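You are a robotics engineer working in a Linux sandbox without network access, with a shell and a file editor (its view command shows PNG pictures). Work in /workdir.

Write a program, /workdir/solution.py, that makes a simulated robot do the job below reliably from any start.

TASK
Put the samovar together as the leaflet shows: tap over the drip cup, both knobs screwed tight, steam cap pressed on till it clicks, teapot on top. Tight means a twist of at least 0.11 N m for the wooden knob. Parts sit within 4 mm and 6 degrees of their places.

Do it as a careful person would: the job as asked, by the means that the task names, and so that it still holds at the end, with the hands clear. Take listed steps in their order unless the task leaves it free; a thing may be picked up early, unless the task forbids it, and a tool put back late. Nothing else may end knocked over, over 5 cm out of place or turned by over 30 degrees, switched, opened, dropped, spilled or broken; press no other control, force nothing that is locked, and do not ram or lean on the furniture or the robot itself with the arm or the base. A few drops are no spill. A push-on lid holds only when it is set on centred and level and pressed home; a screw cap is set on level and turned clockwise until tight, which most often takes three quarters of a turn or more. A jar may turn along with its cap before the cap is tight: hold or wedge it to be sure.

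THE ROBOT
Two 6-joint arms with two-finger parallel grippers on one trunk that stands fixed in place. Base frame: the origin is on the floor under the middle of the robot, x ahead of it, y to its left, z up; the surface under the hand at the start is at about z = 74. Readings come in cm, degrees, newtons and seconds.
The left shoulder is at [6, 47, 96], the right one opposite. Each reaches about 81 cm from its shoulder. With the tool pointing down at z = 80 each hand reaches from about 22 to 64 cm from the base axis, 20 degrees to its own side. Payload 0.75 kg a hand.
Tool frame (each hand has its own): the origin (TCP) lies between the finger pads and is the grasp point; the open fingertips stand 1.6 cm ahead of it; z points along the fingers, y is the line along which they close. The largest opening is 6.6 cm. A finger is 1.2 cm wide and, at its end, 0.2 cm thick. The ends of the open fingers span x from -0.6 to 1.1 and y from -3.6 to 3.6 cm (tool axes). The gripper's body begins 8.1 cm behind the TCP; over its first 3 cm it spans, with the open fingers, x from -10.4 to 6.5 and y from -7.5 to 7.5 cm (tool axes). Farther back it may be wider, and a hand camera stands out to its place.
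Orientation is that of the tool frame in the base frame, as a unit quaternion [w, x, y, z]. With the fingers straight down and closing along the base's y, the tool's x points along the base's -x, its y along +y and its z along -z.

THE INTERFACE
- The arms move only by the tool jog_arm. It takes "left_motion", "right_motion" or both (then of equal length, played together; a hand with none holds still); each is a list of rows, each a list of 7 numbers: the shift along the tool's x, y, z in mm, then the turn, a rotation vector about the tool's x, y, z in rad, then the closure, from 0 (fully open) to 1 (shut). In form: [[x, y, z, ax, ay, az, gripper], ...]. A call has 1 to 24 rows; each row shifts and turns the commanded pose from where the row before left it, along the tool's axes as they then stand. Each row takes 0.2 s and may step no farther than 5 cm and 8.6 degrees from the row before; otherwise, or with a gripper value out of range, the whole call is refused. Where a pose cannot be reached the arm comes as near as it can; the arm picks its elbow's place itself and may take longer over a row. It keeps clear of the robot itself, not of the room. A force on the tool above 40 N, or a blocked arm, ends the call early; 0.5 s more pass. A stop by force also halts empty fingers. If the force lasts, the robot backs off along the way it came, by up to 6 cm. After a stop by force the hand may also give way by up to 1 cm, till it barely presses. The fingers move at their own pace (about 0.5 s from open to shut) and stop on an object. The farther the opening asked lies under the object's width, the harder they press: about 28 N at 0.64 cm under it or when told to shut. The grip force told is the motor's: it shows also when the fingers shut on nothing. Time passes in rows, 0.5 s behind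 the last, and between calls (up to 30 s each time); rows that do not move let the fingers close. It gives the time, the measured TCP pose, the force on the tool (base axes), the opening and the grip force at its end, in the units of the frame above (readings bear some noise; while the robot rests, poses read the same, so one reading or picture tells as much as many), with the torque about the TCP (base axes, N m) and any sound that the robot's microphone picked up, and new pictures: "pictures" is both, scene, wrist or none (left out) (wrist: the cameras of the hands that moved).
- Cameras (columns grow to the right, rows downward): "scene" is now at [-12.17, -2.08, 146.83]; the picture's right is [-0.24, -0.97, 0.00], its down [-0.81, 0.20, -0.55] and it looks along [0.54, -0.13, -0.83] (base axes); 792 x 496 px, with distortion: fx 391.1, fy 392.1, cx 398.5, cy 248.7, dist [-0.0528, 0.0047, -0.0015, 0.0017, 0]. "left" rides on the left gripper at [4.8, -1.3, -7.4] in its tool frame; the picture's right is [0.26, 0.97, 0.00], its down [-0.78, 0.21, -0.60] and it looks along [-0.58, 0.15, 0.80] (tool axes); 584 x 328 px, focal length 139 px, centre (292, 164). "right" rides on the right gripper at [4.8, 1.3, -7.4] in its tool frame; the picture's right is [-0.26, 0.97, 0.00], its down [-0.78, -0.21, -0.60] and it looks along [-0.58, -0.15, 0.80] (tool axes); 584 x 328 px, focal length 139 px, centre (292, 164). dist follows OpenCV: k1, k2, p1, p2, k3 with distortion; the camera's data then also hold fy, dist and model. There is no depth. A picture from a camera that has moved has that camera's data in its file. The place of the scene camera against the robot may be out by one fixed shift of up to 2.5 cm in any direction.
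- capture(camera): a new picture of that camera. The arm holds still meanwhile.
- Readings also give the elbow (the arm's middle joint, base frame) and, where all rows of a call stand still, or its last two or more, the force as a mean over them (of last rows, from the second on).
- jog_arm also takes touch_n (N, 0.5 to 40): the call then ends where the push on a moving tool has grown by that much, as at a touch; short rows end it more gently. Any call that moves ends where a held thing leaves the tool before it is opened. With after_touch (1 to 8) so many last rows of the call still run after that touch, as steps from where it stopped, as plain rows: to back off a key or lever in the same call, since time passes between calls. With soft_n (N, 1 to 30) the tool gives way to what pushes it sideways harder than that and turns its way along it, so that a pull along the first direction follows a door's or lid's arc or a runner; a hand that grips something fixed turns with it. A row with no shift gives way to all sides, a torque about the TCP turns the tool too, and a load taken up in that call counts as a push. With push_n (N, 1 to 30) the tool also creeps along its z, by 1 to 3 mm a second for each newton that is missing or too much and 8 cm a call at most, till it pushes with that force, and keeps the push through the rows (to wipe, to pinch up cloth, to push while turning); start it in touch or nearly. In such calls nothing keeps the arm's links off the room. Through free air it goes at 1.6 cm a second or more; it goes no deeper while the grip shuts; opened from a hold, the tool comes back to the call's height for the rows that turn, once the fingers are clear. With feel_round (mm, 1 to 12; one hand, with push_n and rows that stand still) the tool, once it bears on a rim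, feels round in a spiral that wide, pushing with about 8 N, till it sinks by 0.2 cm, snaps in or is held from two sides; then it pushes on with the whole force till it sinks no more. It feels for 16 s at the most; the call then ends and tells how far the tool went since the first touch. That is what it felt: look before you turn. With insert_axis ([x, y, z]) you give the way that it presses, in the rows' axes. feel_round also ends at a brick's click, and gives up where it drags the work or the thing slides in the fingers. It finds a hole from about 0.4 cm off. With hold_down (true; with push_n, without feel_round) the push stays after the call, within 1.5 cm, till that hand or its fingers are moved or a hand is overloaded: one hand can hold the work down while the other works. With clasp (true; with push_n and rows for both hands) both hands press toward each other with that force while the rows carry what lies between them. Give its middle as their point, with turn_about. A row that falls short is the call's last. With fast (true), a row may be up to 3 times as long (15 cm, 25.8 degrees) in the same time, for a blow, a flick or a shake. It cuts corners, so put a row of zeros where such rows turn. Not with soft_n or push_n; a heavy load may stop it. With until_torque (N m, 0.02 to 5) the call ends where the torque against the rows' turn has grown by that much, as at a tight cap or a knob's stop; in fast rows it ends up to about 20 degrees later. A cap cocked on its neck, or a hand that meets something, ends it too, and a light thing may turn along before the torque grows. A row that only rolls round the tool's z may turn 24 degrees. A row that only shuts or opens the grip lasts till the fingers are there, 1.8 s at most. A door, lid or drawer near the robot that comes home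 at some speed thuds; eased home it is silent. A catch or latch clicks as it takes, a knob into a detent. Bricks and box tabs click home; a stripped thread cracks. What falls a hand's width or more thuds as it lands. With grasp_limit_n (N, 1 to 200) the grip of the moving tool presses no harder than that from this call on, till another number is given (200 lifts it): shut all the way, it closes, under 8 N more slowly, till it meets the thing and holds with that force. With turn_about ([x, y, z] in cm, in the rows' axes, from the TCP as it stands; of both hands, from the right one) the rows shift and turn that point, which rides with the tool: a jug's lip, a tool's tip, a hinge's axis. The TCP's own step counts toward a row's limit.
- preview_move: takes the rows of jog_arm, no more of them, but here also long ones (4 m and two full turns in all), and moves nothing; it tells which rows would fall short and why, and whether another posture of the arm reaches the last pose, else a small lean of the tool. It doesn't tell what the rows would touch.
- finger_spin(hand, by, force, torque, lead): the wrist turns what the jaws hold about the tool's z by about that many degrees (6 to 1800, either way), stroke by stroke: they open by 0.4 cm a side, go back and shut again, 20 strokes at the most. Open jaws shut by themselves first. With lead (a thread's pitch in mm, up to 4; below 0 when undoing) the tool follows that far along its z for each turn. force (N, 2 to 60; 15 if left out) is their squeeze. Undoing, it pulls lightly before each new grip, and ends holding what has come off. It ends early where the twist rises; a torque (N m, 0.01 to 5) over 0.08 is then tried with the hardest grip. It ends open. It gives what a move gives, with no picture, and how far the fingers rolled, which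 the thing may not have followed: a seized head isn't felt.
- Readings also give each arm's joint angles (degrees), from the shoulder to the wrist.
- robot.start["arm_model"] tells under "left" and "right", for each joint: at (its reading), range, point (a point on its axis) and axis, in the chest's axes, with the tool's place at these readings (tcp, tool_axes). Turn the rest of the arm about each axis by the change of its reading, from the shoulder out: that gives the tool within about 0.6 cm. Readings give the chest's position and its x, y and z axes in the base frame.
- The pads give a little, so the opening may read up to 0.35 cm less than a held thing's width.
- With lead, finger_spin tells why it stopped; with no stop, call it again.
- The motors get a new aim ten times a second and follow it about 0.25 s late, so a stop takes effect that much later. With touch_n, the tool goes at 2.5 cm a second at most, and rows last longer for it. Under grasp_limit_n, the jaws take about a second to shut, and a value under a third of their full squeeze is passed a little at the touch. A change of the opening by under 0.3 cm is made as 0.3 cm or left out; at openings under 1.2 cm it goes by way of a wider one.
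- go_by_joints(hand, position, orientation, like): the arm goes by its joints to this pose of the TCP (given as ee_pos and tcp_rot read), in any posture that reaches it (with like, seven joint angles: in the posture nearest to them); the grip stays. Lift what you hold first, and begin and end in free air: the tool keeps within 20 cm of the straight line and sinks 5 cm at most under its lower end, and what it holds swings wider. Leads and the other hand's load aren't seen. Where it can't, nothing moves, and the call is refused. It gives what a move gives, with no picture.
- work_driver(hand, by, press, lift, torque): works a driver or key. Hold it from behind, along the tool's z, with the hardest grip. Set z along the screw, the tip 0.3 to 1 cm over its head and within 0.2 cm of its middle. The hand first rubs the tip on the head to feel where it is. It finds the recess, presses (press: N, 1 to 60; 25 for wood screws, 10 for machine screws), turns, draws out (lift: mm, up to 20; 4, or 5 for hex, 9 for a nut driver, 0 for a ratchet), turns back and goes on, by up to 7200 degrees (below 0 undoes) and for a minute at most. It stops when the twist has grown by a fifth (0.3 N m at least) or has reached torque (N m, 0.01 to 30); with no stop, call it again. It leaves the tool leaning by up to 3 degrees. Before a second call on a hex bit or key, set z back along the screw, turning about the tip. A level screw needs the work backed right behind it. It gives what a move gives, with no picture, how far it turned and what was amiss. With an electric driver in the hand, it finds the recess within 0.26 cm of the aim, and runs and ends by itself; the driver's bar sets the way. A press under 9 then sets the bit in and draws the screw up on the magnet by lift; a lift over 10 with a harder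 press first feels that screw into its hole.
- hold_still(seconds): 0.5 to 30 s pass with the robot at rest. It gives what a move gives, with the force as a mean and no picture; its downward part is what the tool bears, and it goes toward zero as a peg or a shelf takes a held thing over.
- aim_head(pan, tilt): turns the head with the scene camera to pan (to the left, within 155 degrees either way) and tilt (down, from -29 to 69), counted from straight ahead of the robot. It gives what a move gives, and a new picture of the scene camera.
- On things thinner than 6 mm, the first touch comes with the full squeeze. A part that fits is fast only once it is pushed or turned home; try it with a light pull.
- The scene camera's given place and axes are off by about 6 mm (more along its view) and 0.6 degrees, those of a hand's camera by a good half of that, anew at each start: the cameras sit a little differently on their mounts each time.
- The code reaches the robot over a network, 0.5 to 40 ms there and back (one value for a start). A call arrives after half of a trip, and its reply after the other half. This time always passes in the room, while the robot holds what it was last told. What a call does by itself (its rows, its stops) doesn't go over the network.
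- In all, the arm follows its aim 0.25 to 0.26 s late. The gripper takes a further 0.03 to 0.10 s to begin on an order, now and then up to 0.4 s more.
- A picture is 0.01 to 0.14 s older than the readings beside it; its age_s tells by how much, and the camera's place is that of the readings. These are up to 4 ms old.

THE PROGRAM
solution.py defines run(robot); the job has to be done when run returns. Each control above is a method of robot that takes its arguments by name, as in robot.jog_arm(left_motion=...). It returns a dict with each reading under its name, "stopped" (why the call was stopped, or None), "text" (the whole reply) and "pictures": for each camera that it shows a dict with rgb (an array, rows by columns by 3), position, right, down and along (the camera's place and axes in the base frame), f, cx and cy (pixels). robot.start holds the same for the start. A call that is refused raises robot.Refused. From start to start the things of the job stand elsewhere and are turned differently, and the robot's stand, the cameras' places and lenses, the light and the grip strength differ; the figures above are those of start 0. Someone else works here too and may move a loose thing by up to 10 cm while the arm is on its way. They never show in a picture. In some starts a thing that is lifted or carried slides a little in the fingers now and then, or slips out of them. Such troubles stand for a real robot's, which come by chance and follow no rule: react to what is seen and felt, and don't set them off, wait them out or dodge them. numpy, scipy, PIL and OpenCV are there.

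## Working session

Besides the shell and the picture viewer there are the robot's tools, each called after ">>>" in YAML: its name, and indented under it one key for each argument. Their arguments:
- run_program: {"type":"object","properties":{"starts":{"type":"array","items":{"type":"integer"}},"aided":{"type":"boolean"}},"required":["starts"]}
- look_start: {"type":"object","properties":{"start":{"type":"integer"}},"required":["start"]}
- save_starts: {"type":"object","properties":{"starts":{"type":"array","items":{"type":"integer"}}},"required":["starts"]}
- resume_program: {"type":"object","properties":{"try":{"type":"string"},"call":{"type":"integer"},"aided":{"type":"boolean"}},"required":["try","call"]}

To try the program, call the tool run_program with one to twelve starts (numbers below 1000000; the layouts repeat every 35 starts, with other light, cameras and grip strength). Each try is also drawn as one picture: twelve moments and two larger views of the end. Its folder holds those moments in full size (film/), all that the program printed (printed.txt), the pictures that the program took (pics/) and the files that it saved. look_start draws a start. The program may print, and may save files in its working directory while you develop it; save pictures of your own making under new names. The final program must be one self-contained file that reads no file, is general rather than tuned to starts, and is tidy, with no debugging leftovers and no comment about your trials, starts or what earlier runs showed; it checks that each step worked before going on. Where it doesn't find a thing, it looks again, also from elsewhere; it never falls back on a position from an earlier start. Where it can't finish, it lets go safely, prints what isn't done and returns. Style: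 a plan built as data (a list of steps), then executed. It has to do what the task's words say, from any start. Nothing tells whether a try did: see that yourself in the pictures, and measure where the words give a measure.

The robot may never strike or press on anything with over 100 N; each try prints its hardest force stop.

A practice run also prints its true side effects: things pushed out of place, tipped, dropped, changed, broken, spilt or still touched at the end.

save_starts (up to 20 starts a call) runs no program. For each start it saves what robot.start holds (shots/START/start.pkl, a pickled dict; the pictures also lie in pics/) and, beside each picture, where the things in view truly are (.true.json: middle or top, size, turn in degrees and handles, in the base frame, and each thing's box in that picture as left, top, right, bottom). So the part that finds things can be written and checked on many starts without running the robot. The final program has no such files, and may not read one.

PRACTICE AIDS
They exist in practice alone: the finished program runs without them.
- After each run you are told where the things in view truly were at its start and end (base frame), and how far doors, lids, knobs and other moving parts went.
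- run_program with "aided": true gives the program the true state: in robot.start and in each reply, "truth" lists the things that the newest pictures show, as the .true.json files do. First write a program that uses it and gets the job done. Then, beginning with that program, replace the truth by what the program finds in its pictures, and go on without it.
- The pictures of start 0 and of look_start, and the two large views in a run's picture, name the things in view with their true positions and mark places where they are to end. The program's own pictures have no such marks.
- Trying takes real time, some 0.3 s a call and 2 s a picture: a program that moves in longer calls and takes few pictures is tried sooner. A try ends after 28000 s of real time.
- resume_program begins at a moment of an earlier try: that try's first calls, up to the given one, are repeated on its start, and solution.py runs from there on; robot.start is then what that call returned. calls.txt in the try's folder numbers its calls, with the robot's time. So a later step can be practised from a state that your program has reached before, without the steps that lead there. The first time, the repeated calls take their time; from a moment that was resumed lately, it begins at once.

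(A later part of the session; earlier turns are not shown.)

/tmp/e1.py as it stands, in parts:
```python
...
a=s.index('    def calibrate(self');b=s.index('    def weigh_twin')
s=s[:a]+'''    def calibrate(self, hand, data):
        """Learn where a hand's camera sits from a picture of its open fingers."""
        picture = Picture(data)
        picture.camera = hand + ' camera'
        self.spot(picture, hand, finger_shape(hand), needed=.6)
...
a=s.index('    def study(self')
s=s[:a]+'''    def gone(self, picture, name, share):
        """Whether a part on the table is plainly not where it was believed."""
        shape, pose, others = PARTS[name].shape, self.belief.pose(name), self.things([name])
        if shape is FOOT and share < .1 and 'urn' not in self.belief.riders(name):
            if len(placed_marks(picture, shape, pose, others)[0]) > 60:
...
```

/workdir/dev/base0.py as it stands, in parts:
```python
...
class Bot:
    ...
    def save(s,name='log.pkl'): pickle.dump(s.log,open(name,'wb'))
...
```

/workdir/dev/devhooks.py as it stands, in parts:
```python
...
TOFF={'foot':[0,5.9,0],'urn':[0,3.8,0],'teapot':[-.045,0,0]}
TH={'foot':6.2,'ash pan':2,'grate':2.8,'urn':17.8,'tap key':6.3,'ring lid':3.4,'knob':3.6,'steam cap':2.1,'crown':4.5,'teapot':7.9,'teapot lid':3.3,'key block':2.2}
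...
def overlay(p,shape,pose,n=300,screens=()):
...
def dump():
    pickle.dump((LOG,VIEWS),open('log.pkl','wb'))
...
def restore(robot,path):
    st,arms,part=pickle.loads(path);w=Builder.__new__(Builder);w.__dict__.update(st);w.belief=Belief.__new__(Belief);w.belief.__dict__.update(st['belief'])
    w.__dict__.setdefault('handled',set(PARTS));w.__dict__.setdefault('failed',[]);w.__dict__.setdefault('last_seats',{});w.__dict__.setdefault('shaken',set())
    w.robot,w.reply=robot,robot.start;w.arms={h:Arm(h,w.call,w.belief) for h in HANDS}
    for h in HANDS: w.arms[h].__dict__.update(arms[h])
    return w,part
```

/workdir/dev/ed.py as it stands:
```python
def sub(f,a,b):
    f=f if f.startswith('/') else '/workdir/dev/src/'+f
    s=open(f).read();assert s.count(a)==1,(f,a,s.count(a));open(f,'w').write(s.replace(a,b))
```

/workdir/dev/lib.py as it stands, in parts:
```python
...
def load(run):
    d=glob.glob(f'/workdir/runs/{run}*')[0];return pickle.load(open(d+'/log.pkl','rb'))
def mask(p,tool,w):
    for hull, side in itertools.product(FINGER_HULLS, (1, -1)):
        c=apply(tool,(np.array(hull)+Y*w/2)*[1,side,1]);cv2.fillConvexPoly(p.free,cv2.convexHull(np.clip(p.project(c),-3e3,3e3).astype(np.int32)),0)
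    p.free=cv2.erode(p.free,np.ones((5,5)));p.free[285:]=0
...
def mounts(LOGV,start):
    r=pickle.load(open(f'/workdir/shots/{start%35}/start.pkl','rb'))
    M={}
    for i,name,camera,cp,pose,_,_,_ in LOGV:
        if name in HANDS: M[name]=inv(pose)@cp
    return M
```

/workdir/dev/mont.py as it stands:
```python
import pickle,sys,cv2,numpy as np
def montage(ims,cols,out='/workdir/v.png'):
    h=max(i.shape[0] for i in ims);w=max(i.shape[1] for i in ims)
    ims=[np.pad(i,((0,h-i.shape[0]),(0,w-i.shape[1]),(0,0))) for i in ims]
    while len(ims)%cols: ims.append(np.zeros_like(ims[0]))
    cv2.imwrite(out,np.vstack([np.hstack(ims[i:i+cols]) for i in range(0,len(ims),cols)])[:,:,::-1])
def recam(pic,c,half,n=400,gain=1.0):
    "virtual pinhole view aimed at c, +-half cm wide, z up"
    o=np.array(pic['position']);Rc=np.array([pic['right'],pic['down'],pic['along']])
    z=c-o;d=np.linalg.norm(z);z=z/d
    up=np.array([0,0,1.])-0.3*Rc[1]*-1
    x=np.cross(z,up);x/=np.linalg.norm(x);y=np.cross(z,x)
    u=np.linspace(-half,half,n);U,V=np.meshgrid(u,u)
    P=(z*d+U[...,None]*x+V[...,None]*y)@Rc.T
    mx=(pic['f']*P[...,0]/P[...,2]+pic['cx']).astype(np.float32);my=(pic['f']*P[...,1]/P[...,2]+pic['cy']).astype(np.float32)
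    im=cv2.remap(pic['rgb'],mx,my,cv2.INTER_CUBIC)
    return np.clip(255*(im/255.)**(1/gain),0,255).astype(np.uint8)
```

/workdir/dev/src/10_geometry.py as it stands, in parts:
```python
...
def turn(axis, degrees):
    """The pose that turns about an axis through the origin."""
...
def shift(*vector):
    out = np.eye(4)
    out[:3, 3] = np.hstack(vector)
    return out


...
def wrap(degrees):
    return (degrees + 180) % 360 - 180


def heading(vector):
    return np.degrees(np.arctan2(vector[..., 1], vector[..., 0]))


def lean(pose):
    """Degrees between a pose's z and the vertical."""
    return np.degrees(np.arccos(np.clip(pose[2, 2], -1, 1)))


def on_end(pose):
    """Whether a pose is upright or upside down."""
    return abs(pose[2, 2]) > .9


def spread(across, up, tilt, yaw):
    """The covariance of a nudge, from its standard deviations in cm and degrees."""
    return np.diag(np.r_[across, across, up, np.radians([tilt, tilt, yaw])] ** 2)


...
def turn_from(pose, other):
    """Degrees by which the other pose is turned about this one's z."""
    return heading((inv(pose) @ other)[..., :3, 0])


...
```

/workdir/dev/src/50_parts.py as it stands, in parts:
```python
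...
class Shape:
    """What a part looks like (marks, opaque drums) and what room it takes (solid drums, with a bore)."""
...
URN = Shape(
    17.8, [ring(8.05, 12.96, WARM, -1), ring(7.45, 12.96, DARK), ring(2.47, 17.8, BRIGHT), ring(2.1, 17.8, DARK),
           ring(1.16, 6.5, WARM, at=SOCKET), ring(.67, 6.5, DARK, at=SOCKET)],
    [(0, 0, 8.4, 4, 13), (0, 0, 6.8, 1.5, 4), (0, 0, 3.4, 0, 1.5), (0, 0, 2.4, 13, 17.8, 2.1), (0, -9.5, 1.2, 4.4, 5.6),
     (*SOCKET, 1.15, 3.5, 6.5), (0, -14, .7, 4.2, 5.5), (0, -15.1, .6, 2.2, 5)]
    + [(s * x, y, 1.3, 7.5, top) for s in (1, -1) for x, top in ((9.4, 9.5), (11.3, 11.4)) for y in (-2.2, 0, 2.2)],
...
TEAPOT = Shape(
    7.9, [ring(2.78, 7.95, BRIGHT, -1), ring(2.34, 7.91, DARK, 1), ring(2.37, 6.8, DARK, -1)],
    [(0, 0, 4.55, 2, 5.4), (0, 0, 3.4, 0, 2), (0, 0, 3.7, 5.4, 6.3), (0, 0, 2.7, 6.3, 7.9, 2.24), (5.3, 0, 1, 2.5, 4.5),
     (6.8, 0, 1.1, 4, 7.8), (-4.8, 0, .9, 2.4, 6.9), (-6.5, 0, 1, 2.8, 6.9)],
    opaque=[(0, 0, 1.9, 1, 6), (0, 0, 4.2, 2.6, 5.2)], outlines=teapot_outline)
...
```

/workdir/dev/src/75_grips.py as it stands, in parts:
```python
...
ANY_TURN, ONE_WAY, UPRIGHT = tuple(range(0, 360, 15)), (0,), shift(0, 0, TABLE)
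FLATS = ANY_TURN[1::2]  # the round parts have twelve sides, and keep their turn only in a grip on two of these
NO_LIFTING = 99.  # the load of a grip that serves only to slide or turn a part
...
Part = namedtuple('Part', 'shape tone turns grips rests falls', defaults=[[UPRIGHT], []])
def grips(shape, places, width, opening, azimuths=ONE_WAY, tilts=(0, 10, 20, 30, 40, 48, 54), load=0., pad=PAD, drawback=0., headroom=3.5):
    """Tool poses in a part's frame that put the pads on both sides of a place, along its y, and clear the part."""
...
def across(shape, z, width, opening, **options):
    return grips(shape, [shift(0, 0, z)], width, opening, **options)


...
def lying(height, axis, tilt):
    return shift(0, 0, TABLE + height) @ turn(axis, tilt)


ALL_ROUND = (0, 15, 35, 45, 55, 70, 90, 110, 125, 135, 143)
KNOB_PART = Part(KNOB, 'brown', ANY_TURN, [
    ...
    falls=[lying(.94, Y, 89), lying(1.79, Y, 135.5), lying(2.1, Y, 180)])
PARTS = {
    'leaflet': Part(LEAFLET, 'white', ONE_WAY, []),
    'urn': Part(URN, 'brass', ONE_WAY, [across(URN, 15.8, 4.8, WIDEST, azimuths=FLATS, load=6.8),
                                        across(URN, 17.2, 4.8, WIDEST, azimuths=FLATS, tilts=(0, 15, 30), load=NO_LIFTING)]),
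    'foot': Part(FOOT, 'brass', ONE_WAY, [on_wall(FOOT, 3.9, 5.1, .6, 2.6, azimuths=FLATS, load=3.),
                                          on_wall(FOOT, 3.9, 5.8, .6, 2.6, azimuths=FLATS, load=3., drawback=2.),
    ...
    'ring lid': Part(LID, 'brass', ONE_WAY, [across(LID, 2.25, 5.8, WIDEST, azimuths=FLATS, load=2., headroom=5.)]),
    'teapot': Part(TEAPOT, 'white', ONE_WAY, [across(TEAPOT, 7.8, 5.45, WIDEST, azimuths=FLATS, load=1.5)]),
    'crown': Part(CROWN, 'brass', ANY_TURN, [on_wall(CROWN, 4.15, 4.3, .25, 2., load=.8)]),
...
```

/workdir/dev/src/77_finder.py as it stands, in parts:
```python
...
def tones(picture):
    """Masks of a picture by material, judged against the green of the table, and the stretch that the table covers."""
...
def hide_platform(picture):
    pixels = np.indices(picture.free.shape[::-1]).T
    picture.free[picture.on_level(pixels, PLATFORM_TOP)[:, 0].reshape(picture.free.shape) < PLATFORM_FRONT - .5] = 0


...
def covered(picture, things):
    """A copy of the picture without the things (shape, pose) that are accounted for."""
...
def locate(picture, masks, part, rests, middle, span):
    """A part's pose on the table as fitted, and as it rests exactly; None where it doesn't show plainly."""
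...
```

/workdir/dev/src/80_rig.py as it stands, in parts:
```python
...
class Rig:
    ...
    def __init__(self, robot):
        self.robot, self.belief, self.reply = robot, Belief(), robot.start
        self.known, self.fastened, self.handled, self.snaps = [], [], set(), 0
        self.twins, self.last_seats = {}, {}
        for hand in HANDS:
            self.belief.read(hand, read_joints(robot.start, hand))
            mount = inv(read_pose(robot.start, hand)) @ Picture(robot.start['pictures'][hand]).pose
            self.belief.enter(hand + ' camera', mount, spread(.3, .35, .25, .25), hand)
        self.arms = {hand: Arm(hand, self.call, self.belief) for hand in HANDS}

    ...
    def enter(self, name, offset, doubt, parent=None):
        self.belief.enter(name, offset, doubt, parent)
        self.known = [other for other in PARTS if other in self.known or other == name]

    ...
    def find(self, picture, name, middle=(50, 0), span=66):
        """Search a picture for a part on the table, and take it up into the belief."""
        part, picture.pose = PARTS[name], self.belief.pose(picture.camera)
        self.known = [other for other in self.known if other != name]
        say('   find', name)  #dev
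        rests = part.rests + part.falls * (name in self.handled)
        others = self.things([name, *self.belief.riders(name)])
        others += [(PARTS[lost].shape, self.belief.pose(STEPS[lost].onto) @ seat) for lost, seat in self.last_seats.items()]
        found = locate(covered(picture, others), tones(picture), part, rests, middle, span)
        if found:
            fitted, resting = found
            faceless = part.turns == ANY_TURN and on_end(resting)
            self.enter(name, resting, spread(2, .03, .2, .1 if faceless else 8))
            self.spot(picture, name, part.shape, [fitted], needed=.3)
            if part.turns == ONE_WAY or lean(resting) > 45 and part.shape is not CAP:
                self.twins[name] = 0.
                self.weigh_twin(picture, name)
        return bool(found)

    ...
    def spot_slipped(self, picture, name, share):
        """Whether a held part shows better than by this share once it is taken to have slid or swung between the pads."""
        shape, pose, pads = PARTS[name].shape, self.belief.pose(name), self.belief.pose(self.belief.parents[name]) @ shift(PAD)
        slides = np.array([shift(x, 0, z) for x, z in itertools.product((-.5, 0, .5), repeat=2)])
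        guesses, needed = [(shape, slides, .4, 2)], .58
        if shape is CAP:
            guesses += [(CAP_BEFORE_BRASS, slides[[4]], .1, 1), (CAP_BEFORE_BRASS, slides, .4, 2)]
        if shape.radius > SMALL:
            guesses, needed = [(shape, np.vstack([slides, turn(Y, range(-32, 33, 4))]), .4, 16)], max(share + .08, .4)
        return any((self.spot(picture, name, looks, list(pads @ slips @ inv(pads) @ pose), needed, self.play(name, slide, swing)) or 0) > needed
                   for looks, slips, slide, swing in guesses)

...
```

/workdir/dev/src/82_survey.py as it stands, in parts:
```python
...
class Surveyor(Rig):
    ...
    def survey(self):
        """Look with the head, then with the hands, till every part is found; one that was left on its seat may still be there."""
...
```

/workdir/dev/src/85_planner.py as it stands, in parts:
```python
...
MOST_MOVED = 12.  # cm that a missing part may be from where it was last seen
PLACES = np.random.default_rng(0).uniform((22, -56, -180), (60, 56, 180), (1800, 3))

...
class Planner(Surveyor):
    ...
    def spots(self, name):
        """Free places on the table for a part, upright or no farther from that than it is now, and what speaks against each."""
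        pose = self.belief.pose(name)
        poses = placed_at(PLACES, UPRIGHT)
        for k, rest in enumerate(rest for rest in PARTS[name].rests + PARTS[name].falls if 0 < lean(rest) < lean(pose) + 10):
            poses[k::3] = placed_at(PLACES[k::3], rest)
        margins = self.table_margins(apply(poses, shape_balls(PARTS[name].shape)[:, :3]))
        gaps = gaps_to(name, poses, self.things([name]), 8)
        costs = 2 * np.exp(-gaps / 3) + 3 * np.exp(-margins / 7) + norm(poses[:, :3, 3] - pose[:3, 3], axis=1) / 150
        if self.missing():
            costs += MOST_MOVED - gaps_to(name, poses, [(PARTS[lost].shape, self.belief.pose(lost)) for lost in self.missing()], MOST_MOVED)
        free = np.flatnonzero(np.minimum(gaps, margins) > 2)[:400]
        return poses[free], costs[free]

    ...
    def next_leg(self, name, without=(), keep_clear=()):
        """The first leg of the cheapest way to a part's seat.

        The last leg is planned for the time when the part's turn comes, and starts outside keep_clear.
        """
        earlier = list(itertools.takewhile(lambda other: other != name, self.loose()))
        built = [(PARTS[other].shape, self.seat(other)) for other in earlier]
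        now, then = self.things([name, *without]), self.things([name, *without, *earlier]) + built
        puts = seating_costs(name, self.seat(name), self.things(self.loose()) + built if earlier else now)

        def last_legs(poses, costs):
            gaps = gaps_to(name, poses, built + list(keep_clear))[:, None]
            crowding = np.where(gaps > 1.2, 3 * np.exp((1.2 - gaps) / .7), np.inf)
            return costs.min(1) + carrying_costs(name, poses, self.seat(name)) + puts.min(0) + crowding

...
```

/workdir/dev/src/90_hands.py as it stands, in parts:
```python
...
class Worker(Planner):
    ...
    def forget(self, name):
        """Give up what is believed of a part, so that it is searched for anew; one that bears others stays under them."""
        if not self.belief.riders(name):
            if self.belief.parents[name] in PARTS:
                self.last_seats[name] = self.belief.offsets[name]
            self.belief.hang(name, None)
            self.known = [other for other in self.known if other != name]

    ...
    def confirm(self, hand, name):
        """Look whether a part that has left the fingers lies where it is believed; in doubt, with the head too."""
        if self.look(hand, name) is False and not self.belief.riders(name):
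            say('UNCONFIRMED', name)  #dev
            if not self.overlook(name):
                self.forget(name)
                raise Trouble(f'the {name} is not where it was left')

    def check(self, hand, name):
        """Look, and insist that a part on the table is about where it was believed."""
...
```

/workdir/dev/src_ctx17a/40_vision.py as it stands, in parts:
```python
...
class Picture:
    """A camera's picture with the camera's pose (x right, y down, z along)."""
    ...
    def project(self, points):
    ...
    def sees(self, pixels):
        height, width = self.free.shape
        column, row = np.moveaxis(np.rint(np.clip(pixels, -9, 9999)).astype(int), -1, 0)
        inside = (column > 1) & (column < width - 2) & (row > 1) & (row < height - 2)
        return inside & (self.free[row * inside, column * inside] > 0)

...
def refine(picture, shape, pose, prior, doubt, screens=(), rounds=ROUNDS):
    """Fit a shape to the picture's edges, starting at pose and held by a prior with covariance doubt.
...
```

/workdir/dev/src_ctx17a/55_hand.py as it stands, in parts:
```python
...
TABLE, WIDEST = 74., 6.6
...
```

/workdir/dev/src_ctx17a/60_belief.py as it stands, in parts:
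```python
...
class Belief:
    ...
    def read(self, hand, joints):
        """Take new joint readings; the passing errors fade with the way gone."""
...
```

```bash
cd /workdir/dev; cat > potd.py <<'E'
exec(open('lib.py').read())
from PIL import Image
D=[];ims=[]
for run,tn,nm in (('060_start271','small teapot','teapot'),('034_start160','small teapot','teapot'),('034_start169','samovar urn','urn'),('057_start236','samovar urn','urn')):
    L,V=load(run);seen=set();M=mounts(V,0);k=0
    for v in V[::-1]:
        i,name,camera,cp,pose,others,good,share=v
        if i in seen or i<5: continue
        seen.add(i);h=camera.split()[0];r=L[i-1][2]
        t=[t for t in r.get('truth',[]) if t['name']==tn]
        if not t or t[0]['tilt']<30 or h not in r['pictures']: continue
        p=Picture(r['pictures'][h],cp)
        if h in M: mask(p,cp@inv(M[h]),r[h+'_width'])
        hide_platform(p)
        if not p.sees(p.project(np.array([t[0]['centre']])))[0]: continue
        O=[(n,q) for n,q in others+[(name,pose)] if n!=nm and n in PARTS]
        D.append((run[-3:],i,nm,h,r['pictures'][h],cp,p.free,t[0],O))
    del L,V
D.sort(key=lambda d:d[:2]);pickle.dump(D,open('potd.pkl','wb'))
for run in ('271','160','169','236'):
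    S=[d for d in D if d[0]==run];print(run,S and S[-1][7],[(d[1],round(norm(d[5][:3,3]-d[7]['centre']))) for d in S])
    S.sort(key=lambda d:norm(d[5][:3,3]-d[7]['centre']));row=[]
    for k in np.linspace(0,len(S)-1,5).astype(int):
        d=S[k];sh=PARTS[d[2]].shape;row.append(overlay(Picture(d[4],d[5]),Shape(0,[np.zeros((0,13))],sh.solid),shift(d[7]['centre']),240))
    ims.append(np.hstack(row))
Image.fromarray(np.vstack(ims)).save('/workdir/v.png')
E
python3 potd.py | cut -c1-900
```

```text
271 {'name': 'small teapot', 'centre': [51.6, -33.6, 78.2], 'size': [15.4, 8.8, 7.9], 'yaw': -109.0, 'tilt': 67, 'foot_top_z': [72.6, 83.7]} [(1215, 100), (1216, 100), (1222, 15), (1225, 100), (1226, 100), (1232, 17), (1236, 100), (1237, 100), (1243, 15), (1247, 100), (1253, 100), (1254, 100), (1255, 100), (1263, 17), (1265, 14), (1270, 100), (1276, 17), (1279, 100), (1280, 100), (1283, 54), (1286, 15), (1288, 100), (1289, 100), (1290, 100), (1296, 16), (1298, 100), (1309, 17)]
160 {'name': 'small teapot', 'centre': [41.4, -39.7, 78.1], 'size': [15.4, 8.8, 7.9], 'yaw': 82.0, 'tilt': 67, 'foot_top_z': [69.2, 87.1]} [(805, 97), (806, 97), (813, 15), (816, 97), (817, 97), (824, 16), (827, 97), (828, 97), (835, 15), (838, 97), (839, 97), (846, 15), (849, 97), (850, 97), (857, 16), (859, 13), (862, 97), (863, 97), (870, 15), (873, 97), (874, 97), (881, 15), (884, 97), (885, 97), (892, 15), (895, 97), (896, 97), (903, 15)]
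169 {'name': 'samovar urn', 'centre': [54.1, 27.8, 81.8], 'size': [25.0, 23.8, 17.8], 'yaw': 148.0, 'tilt': 42, 'foot_top_z': [64.4, 99.2]} [(273, 96), (275, 35), (280, 66), (288, 28), (292, 30), (302, 62), (312, 96), (314, 35), (319, 66), (327, 28), (331, 30), (341, 62), (351, 96), (353, 35), (358, 66), (366, 28), (370, 30), (380, 62), (390, 96), (392, 35), (397, 66), (405, 28), (409, 30), (419, 62), (429, 96), (431, 35), (436, 65), (444, 28), (448, 30), (458, 62), (468, 96), (470, 35), (475, 65), (483, 28), (487, 30), (497, 62), (507, 96), (509, 35), (514, 65), (522, 28), (526, 30), (536, 62), (546, 96), (548, 35), (553, 65), (561, 28), (565, 30), (575, 62), (585, 96), (587, 35), (592, 65), (600, 28), (604, 30), (614, 62)]
236 {'name': 'samovar urn', 'centre': [51.2, 42.2, 81.8], 'size': [25.0, 23.8, 17.8], 'yaw': -100.0, 'tilt': 43, 'foot_top_z': [64.4, 99.2]} [(132, 99), (139, 22), (156, 99), (162, 33), (166, 77), (192, 75)]
```

View /workdir/v.png

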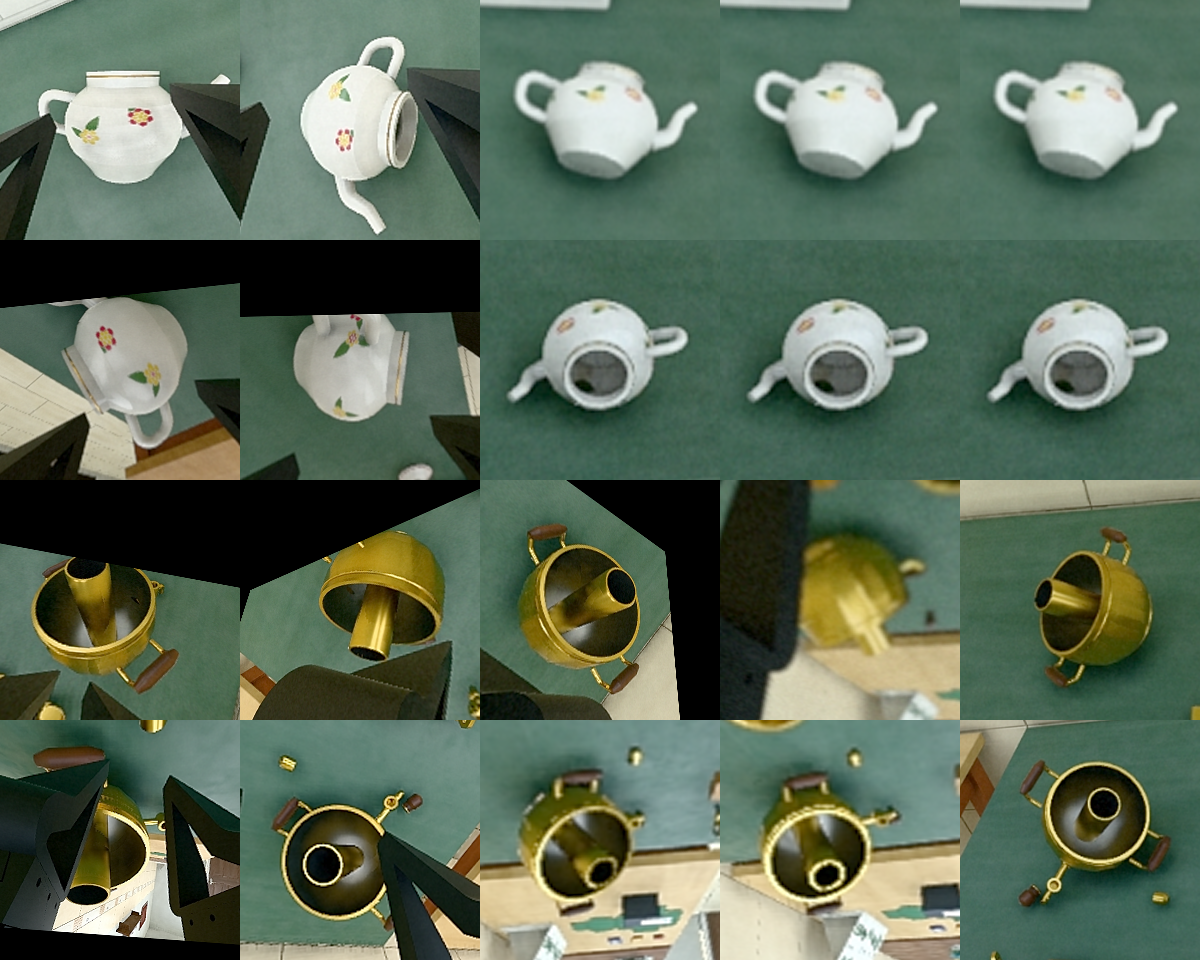

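```bash
cd /workdir/dev; cat > potf.py <<'E'
exec(open('lib.py').read())
from PIL import Image
D={d[:2]:d for d in pickle.load(open('potd.pkl','rb'))};ims=[]
for key in (('271',1215),('271',1232),('271',1276),('160',805),('160',813),('169',273),('169',288),('169',275),('236',132),('236',162)):
    _,_,nm,h,data,cp,free,t,O=D[key];p=Picture(data,cp);p.free=free;S=PARTS[nm].shape;F=[]
    for yaw in range(0,360,15):
        for roll in range(0,360,15):
            P=shift(t['centre'])@turn(Z,yaw)@turn(Y,t['tilt'])@turn(Z,roll)@shift(TOFF[nm])@shift(0,0,-TH[nm]/2)
            if abs(wrap(heading(P[:3,0])-t['yaw']))<13: F.append(refine(p,S,P,P,spread(.7,.2,3,10)))
    P,_,sh,n=max(F,key=lambda f:f[2]);yaw=heading(P[:3,2]);roll=turn_from(turn(Z,yaw)@turn(Y,lean(P)),P)
    print(key,f'sh {sh:.2f} n {n} lean {lean(P):.1f} yaw {yaw:.0f} roll {roll:.0f} z {P[2,3]-74:.2f}');ims.append(overlay(p,S,P,240))
Image.fromarray(np.vstack([np.hstack(ims[:5]),np.hstack(ims[5:])])).save('/workdir/v.png')
for n in ('teapot','urn'):
    g=PARTS[n].grips[0];print(n,g.rise,{a:sorted({round(180-lean(t)) for t in g.tools if round(heading(t[:3,1]))%360==a}) for a in FLATS[:6]})
E
python3 potf.py
```

```text
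('271', 1215) sh 0.66 n 157 lean 67.1 yaw -20 roll -91 z 2.68
('271', 1232) sh 0.70 n 193 lean 66.8 yaw -20 roll -90 z 2.70
('271', 1276) sh 0.69 n 175 lean 66.8 yaw -19 roll -91 z 2.76
('160', 805) sh 0.83 n 210 lean 67.6 yaw 156 roll -54 z 2.72
('160', 813) sh 0.43 n 121 lean 67.6 yaw 156 roll -90 z 2.70
('169', 273) sh 0.72 n 249 lean 42.6 yaw 119 roll 26 z 2.22
('169', 288) sh 0.59 n 259 lean 41.8 yaw 120 roll 17 z 2.04
('169', 275) sh 0.71 n 269 lean 42.1 yaw 119 roll 20 z 2.03
('236', 132) sh 0.90 n 367 lean 42.9 yaw -130 roll 22 z 2.19
('236', 162) sh 0.91 n 345 lean 42.7 yaw -130 roll 23 z 2.33
teapot 3.6000000000000005 {15: [0, 10, 20, 30, 40, 48, 54], 45: [0, 10, 20, 30, 40, 48, 54], 75: [0, 10, 20, 30, 40, 48, 54], 105: [0, 10, 20, 30, 40, 48, 54], 135: [0, 10, 20, 30, 40, 48, 54], 165: [0, 10, 20, 30, 40, 48, 54]}
urn 5.5 {15: [0, 10, 20, 30, 40, 48, 54], 45: [0, 10, 20, 30, 40, 48, 54], 75: [0, 10, 20, 30, 40, 48, 54], 105: [0, 10, 20, 30, 40, 48, 54], 135: [0, 10, 20, 30, 40, 48, 54], 165: [0, 10, 20, 30, 40, 48, 54]}
```

View /workdir/v.png

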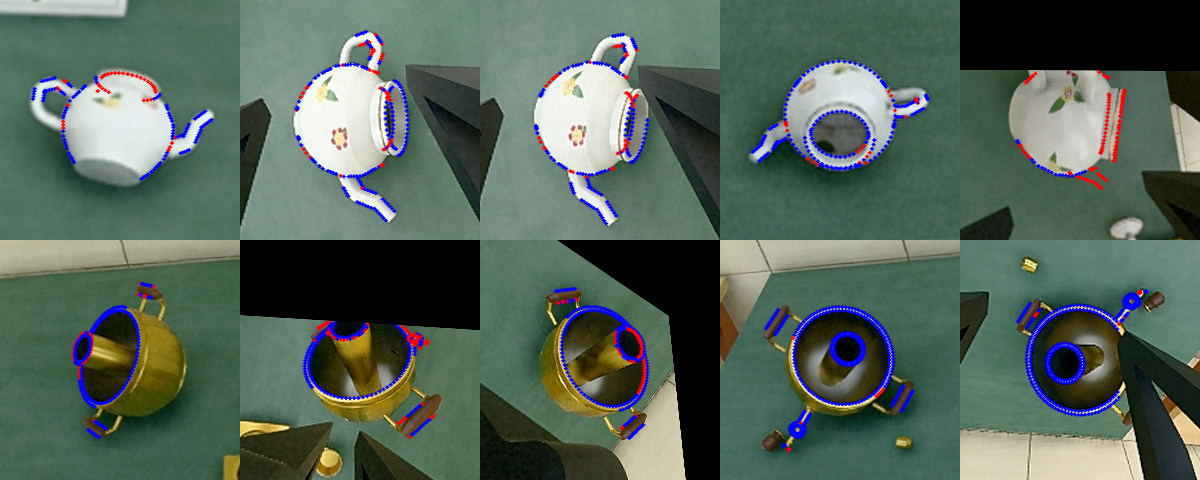

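```bash
cd /workdir/dev; cp -r src src_ctx17b; cat > e_.py <<'E'
from ed import sub
sub('75_grips.py','''ALL_ROUND = ''','''def on_belly(height, tilt, rolls):
    return list(lying(height, Y, tilt) @ turn(Z, rolls))


ALL_ROUND = ''')
sub('75_grips.py','''PARTS = {
''','''URN_PART = Part(URN, 'brass', ONE_WAY, [
    across(URN, 15.8, 4.8, WIDEST, azimuths=FLATS, load=6.8),
    across(URN, 17.2, 4.8, WIDEST, azimuths=FLATS, tilts=(0, 15, 30), load=NO_LIFTING)],
    falls=on_belly(2.2, 42.7, (22.5, -22.5, -67.5, -112.5, -157.5, 157.5)))
TEAPOT_SIDES = (54, 90, 126, -126, -90, -54)
TEAPOT_PART = Part(TEAPOT, 'white', ONE_WAY, [
    across(TEAPOT, 7.8, 5.45, WIDEST, azimuths=FLATS, load=1.5),
    across(TEAPOT, 7.7, 5.45, WIDEST, azimuths=TEAPOT_SIDES, tilts=(20, 30, 40, 48), load=1.5, drawback=6., headroom=5.)],
    falls=on_belly(2.7, 67, TEAPOT_SIDES))
PARTS = {
''')
sub('75_grips.py','''Part(URN, 'brass', ONE_WAY, [across(URN, 15.8, 4.8, WIDEST, azimuths=FLATS, load=6.8),
                                        across(URN, 17.2, 4.8, WIDEST, azimuths=FLATS, tilts=(0, 15, 30), load=NO_LIFTING)]),
    'foot''','''URN_PART,
    'foot''')
sub('75_grips.py',"""Part(TEAPOT, 'white', ONE_WAY, [across(TEAPOT, 7.8, 5.45, WIDEST, azimuths=FLATS, load=1.5)]),""",'TEAPOT_PART,')
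sub('80_rig.py','self.twins, self.last_seats = {}, {}','self.twins, self.last_seats, self.toppled = {}, {}, dict.fromkeys(PARTS, False)')
sub('80_rig.py','''            self.enter(name, resting, spread(2''','''            self.toppled[name] = part.turns == ONE_WAY and not on_end(resting)
            self.enter(name, resting, spread(2''')
sub('80_rig.py','range(-32, 33, 4)','range(-44, 45, 4)')
sub('85_planner.py','if 0 < lean(rest) < lean(pose) + 10','if ONE_GO < lean(rest) < lean(pose) + 10')
sub('85_planner.py','''PLACES = ''','''ONE_GO = 70.  # degrees of lean from which a part is always stood up in a single leg
PLACES = ''')
sub('85_planner.py','''            crowding = np.where(gaps > 1.2, 3''','''            ready = (gaps > 1.2) & ((poses[:, 2, 2:3] > .9) | (not self.toppled[name]))
            crowding = np.where(ready, 3''')
sub('85_planner.py','''and starts outside keep_clear.
''','''and starts outside keep_clear.
        A toppled part is first stood up on the table.
''')
sub('90_hands.py','''        """Look whether a part that has left the fingers lies where it is believed; in doubt, with the head too."""
        if self.look''','''        """Look whether a part that has left the fingers lies where it is believed; in doubt, with the head too.

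        One that was toppled may have turned on the way, so it is searched for anew.
        """
        if self.toppled[name]:
            self.forget(name)
            self.survey()
        elif self.look''')
E
python3 e_.py; sed -i "s/w.__dict__.setdefault('shaken',set())/w.__dict__.setdefault('shaken',set());w.__dict__.setdefault('toppled',dict.fromkeys(PARTS,False))/" devhooks.py
cat > potl.py <<'E'
exec(open('lib.py').read())
import time
D={d[:2]:d for d in pickle.load(open('potd.pkl','rb'))}
def say(*a): OUT.append(a[1])
def go(key,p,nm,O,mid,span):
    global OUT
    OUT=[];t0=time.time();part=PARTS[nm]
    f=locate(covered(p,[(PARTS[n].shape,q) for n,q in O]),tones(p),part,part.rests+part.falls,mid,span)
    P=f and f[1];print(key,f and f'lean {lean(P):.0f} yaw {heading(P[:3,2]):.0f} roll {turn_from(turn(Z,heading(P[:3,2]))@turn(Y,lean(P)),P):.0f}',*[f'{sum(map(float,o.split())):.2f}' for o in OUT],f'{time.time()-t0:.0f}s',flush=True)
for key in (('271',1215),('271',1232),('271',1283),('160',805),('169',273),('169',288),('169',275),('236',132),('236',162)):
    _,_,nm,h,data,cp,free,t,O=D[key];p=Picture(data,cp);p.free=free;go(key,p,nm,O,(50,0),66)
for run in ('060_start270','060_start274'):
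    L,V=load(run);v=[v for v in V if v[2]=='scene camera' and v[0]==4][-1];p=Picture(L[3][2]['pictures']['scene'],v[3]);hide_platform(p)
    for nm in ('teapot','urn'): go(run,p,nm,[(n,q) for n,q in v[5] if n!=nm],(50,0),66)
E
python3 potl.py
```

```text
('271', 1215) lean 67 yaw -20 roll -90 1.28 1.09 1.09 1.14 1.02 1.42 1.04 4s
('271', 1232) lean 67 yaw -20 roll -90 0.83 1.13 1.18 1.03 1.09 1.44 1.03 3s
('271', 1283) lean 67 yaw -20 roll -90 1.06 1.01 1.08 1.01 1.00 1.26 1.06 3s
('160', 805) lean 67 yaw 157 roll -54 1.08 1.17 1.13 1.38 1.15 1.16 1.58 4s
('169', 273) lean 43 yaw 119 roll 23 0.87 1.57 1.23 1.22 1.11 1.34 1.15 7s
('169', 288) lean 43 yaw 119 roll 22 0.62 1.45 1.06 0.78 0.76 1.35 1.18 4s
('169', 275) lean 43 yaw 119 roll 22 0.74 1.35 1.18 1.14 1.12 0.52 1.03 5s
('236', 132) lean 43 yaw -130 roll 22 0.74 1.57 1.03 1.06 1.04 1.34 1.04 8s
('236', 162) lean 43 yaw -130 roll 22 0.82 1.52 1.05 1.23 1.05 1.31 0.95 4s
060_start270 lean 0 yaw 0 roll 111 1.57 1.22 1.11 1.14 1.20 1.12 1.11 4s
060_start270 lean 0 yaw 0 roll -74 1.38 0.55 0.72 0.77 0.77 0.67 0.77 7s
060_start274 lean 0 yaw 0 roll 74 1.57 1.18 1.08 1.18 1.12 1.13 1.14 4s
060_start274 lean 0 yaw 0 roll 146 1.37 0.70 0.66 0.69 0.75 0.67 0.82 6s
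```

```bash
cd /workdir/dev; ls; wc -l src/*; cat drop.py; cat build.sh; cat main.py
```

```text
a1.py
a2.py
a3.py
a4.py
a5.py
a6.py
a7.py
aided.py
az.py
base0.py
bl.py
brief.sh
build.sh
c1.py
c2.py
c236.py
c3.py
c4.py
c5.py
cal.py
calls.py
capd.pkl
capd.py
capd2.pkl
capd2.py
capq.py
capq2.py
capq3.py
capv.py
cf.py
ck.sh
ck2.sh
cp1.py
cp2.py
cq.py
cq10.py
cq2.py
cq3.py
cq4.py
cq5.py
cq9.py
dbg.py
devhooks.py
drop.py
e058.txt
e1.py
e10.py
e11.py
e2.py
e3.py
e4.py
e5.py
e6.py
e7.py
e8.py
e9.py
e_.py
eb.py
eb2.py
eb3.py
ed.py
ends.py
err.pkl
f.sh
f1.py
f2.py
f3.py
f4.py
f5.py
fin.py
final.py
final_v1.py
fq.py
ft.py
g.sh
g1.py
g2.py
g3.py
g4.py
h1.py
h2.py
h3.py
k1.py
k2.py
k3.py
kn.py
kq.py
kt.py
ky.py
ky2.py
last.py
lib.py
lk.py
lk2.py
lk3.py
lo.py
ly.py
ly2.py
m1.py
m2.py
m3.py
m4.py
m5.py
m6.py
main.py
mem.py
mont.py
mv.py
off.py
oor.py
p2.sh
p33.py
paper.py
paper2.py
pk.py
pk2.py
pnp.py
potd.pkl
potd.py
potf.py
potl.py
pp.sh
pr.py
q.py
s1.py
show.sh
slips.py
so.py
sq.py
sq2.py
sq3.py
src
src_ctx12a
src_ctx13a
src_ctx14a
src_ctx15a
src_ctx16a
src_ctx17a
src_ctx17b
src_ctx4
src_ctx6a
src_ctx7a
src_ctx7b
src_ctx8a
src_ctx9a
su.py
sw.py
sx.py
t1.py
t2.py
t3.py
t4.py
t5.py
t_.py
tabc.py
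tb.py
tp0.py
tp1.py
tp2.py
tp3.py
tq.py
tq2.py
tq3.py
tq4.py
tq5.py
tq6.py
tr.py
tu.py
tu2.py
tz.py
us.py
us2.py
uy.py
uy2.py
uy3.py
v2.py
views.py
wrist.pkl
yw.py
zoom.py
    18 src/00_head.py
    94 src/10_geometry.py
    69 src/20_kinematics.py
    74 src/30_marks.py
   188 src/40_vision.py
   134 src/50_parts.py
    38 src/55_hand.py
   137 src/60_belief.py
   128 src/65_room.py
   172 src/70_arm.py
    80 src/75_grips.py
   154 src/77_finder.py
    22 src/78_plan.py
   219 src/80_rig.py
   118 src/82_survey.py
   323 src/85_planner.py
   144 src/88_approach.py
   338 src/90_hands.py
   172 src/95_job.py
  2622 total
_whole=_run
def _run(robot):
    if not any(t['name']=='samovar foot' and round(t['centre'][0],1) in (42.0,49.0) and round(t['centre'][1],1) in (8.9,10.6) for t in robot.start['truth']): return _whole(robot)
    w=Builder(robot);w.wake();w.survey();w.choose_site(5);RNG=np.random.default_rng(int(robot.start['left_ee_pos'][0]*100))
    name='steam cap'
    for k in range(5):
        for tries in range(5):
            try:
                w.recover()
                if w.missing(): w.survey()
                leg=w.stage(name,[]);w.grasp(name,leg);w.lift(name,leg);arm=w.arms[leg.hand]
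                t=true_of(w,name);print('IN HAND',len(LOG),t and t['tilt'],round(lean(w.belief.pose(name))))
                w.go(leg.hand,w.belief.readings_for(leg.hand,raised(leg.goal,STEPS[name].depth+2.5)@inv(w.belief.offsets[name])))
                w.look(leg.hand);t=true_of(w,name);print('AT SEAT',len(LOG),t and t['tilt'])
                if k==4: return
                S,c=w.spots(name);c=c+norm(S[:,:2,3]-[44,np.sign(SHOULDERS[leg.hand][1])*25],axis=1)/8;G=shift(S[c.argmin()][:2,3],RNG.uniform(86,92))
                T=[G@turn(Z,z)@turn(Y,a)@DOWN for z in range(0,360,45) for a in (-60,-30,0,30,60)];T=[t for t in T if leeway(solve(leg.hand,t))>5 and lean(t@inv(leg.grip))>55 and clearance(*arm_balls(leg.hand,solve(leg.hand,t),hand_balls(5)),w.things([name]))>2]
                w.go(leg.hand,w.belief.readings_for(leg.hand,T[RNG.integers(len(T))]))
                arm.set_fingers(5);w.call('hold_still',seconds=2);w.held=None
                w.picture('scene');t=true_of(w,name);print(' fell',t and (t['centre'],t['tilt']))
                break
            except Trouble as e:
                say('TROUBLE',e);print(len(LOG),e)
                if 'not in sight' in str(e): return
        else: return
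#!/bin/bash
# dev build: all modules + hooks + optional experiment file
cd /workdir/dev
{ for f in src/*.py; do cat $f; echo; echo; done; cat devhooks.py; [ -n "$1" ] && cat "$@"; } > /workdir/solution.py
python3 -c "import ast;ast.parse(open('/workdir/solution.py').read())"
_run=run
def run(robot):
    try:
        if globals().get('CK'):
            w,part=restore(robot,CK)
            for step in PLAN[list(STEPS).index(part):list(STEPS).index(globals().get('LAST','teapot lid'))+1]:
                if not w.attempt(step): break
            w.withdraw()
        else:
            if globals().get('LAST'): del PLAN[list(STEPS).index(LAST)+1:]
            _run(robot)
    except Exception as e:
        say(traceback.format_exc());print('ERR',repr(e))
    dump()
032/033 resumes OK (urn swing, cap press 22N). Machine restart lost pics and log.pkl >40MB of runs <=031
Run 034 (aided; 157,160-170): 8/12 OK. Failures all after slip-outs: 157 knob to floor, 160 teapot at lift, 163 knob at screw, 169 urn mid-carry
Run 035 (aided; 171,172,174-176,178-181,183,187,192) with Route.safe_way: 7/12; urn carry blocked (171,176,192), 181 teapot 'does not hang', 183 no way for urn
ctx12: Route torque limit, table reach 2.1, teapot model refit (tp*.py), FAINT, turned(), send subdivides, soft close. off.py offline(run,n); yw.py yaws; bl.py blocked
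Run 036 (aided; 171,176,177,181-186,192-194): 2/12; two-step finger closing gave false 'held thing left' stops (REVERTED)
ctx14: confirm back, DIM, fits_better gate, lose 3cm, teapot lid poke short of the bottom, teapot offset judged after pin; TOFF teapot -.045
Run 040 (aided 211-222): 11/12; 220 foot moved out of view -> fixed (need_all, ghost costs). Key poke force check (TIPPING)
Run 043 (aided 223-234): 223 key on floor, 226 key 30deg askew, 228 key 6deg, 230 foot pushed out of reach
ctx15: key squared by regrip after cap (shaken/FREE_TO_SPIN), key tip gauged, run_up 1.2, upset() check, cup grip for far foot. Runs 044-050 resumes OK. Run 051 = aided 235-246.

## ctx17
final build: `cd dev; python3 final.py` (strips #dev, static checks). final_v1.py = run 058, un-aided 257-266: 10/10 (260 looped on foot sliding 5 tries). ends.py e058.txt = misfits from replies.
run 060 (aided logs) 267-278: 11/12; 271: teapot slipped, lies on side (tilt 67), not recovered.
```

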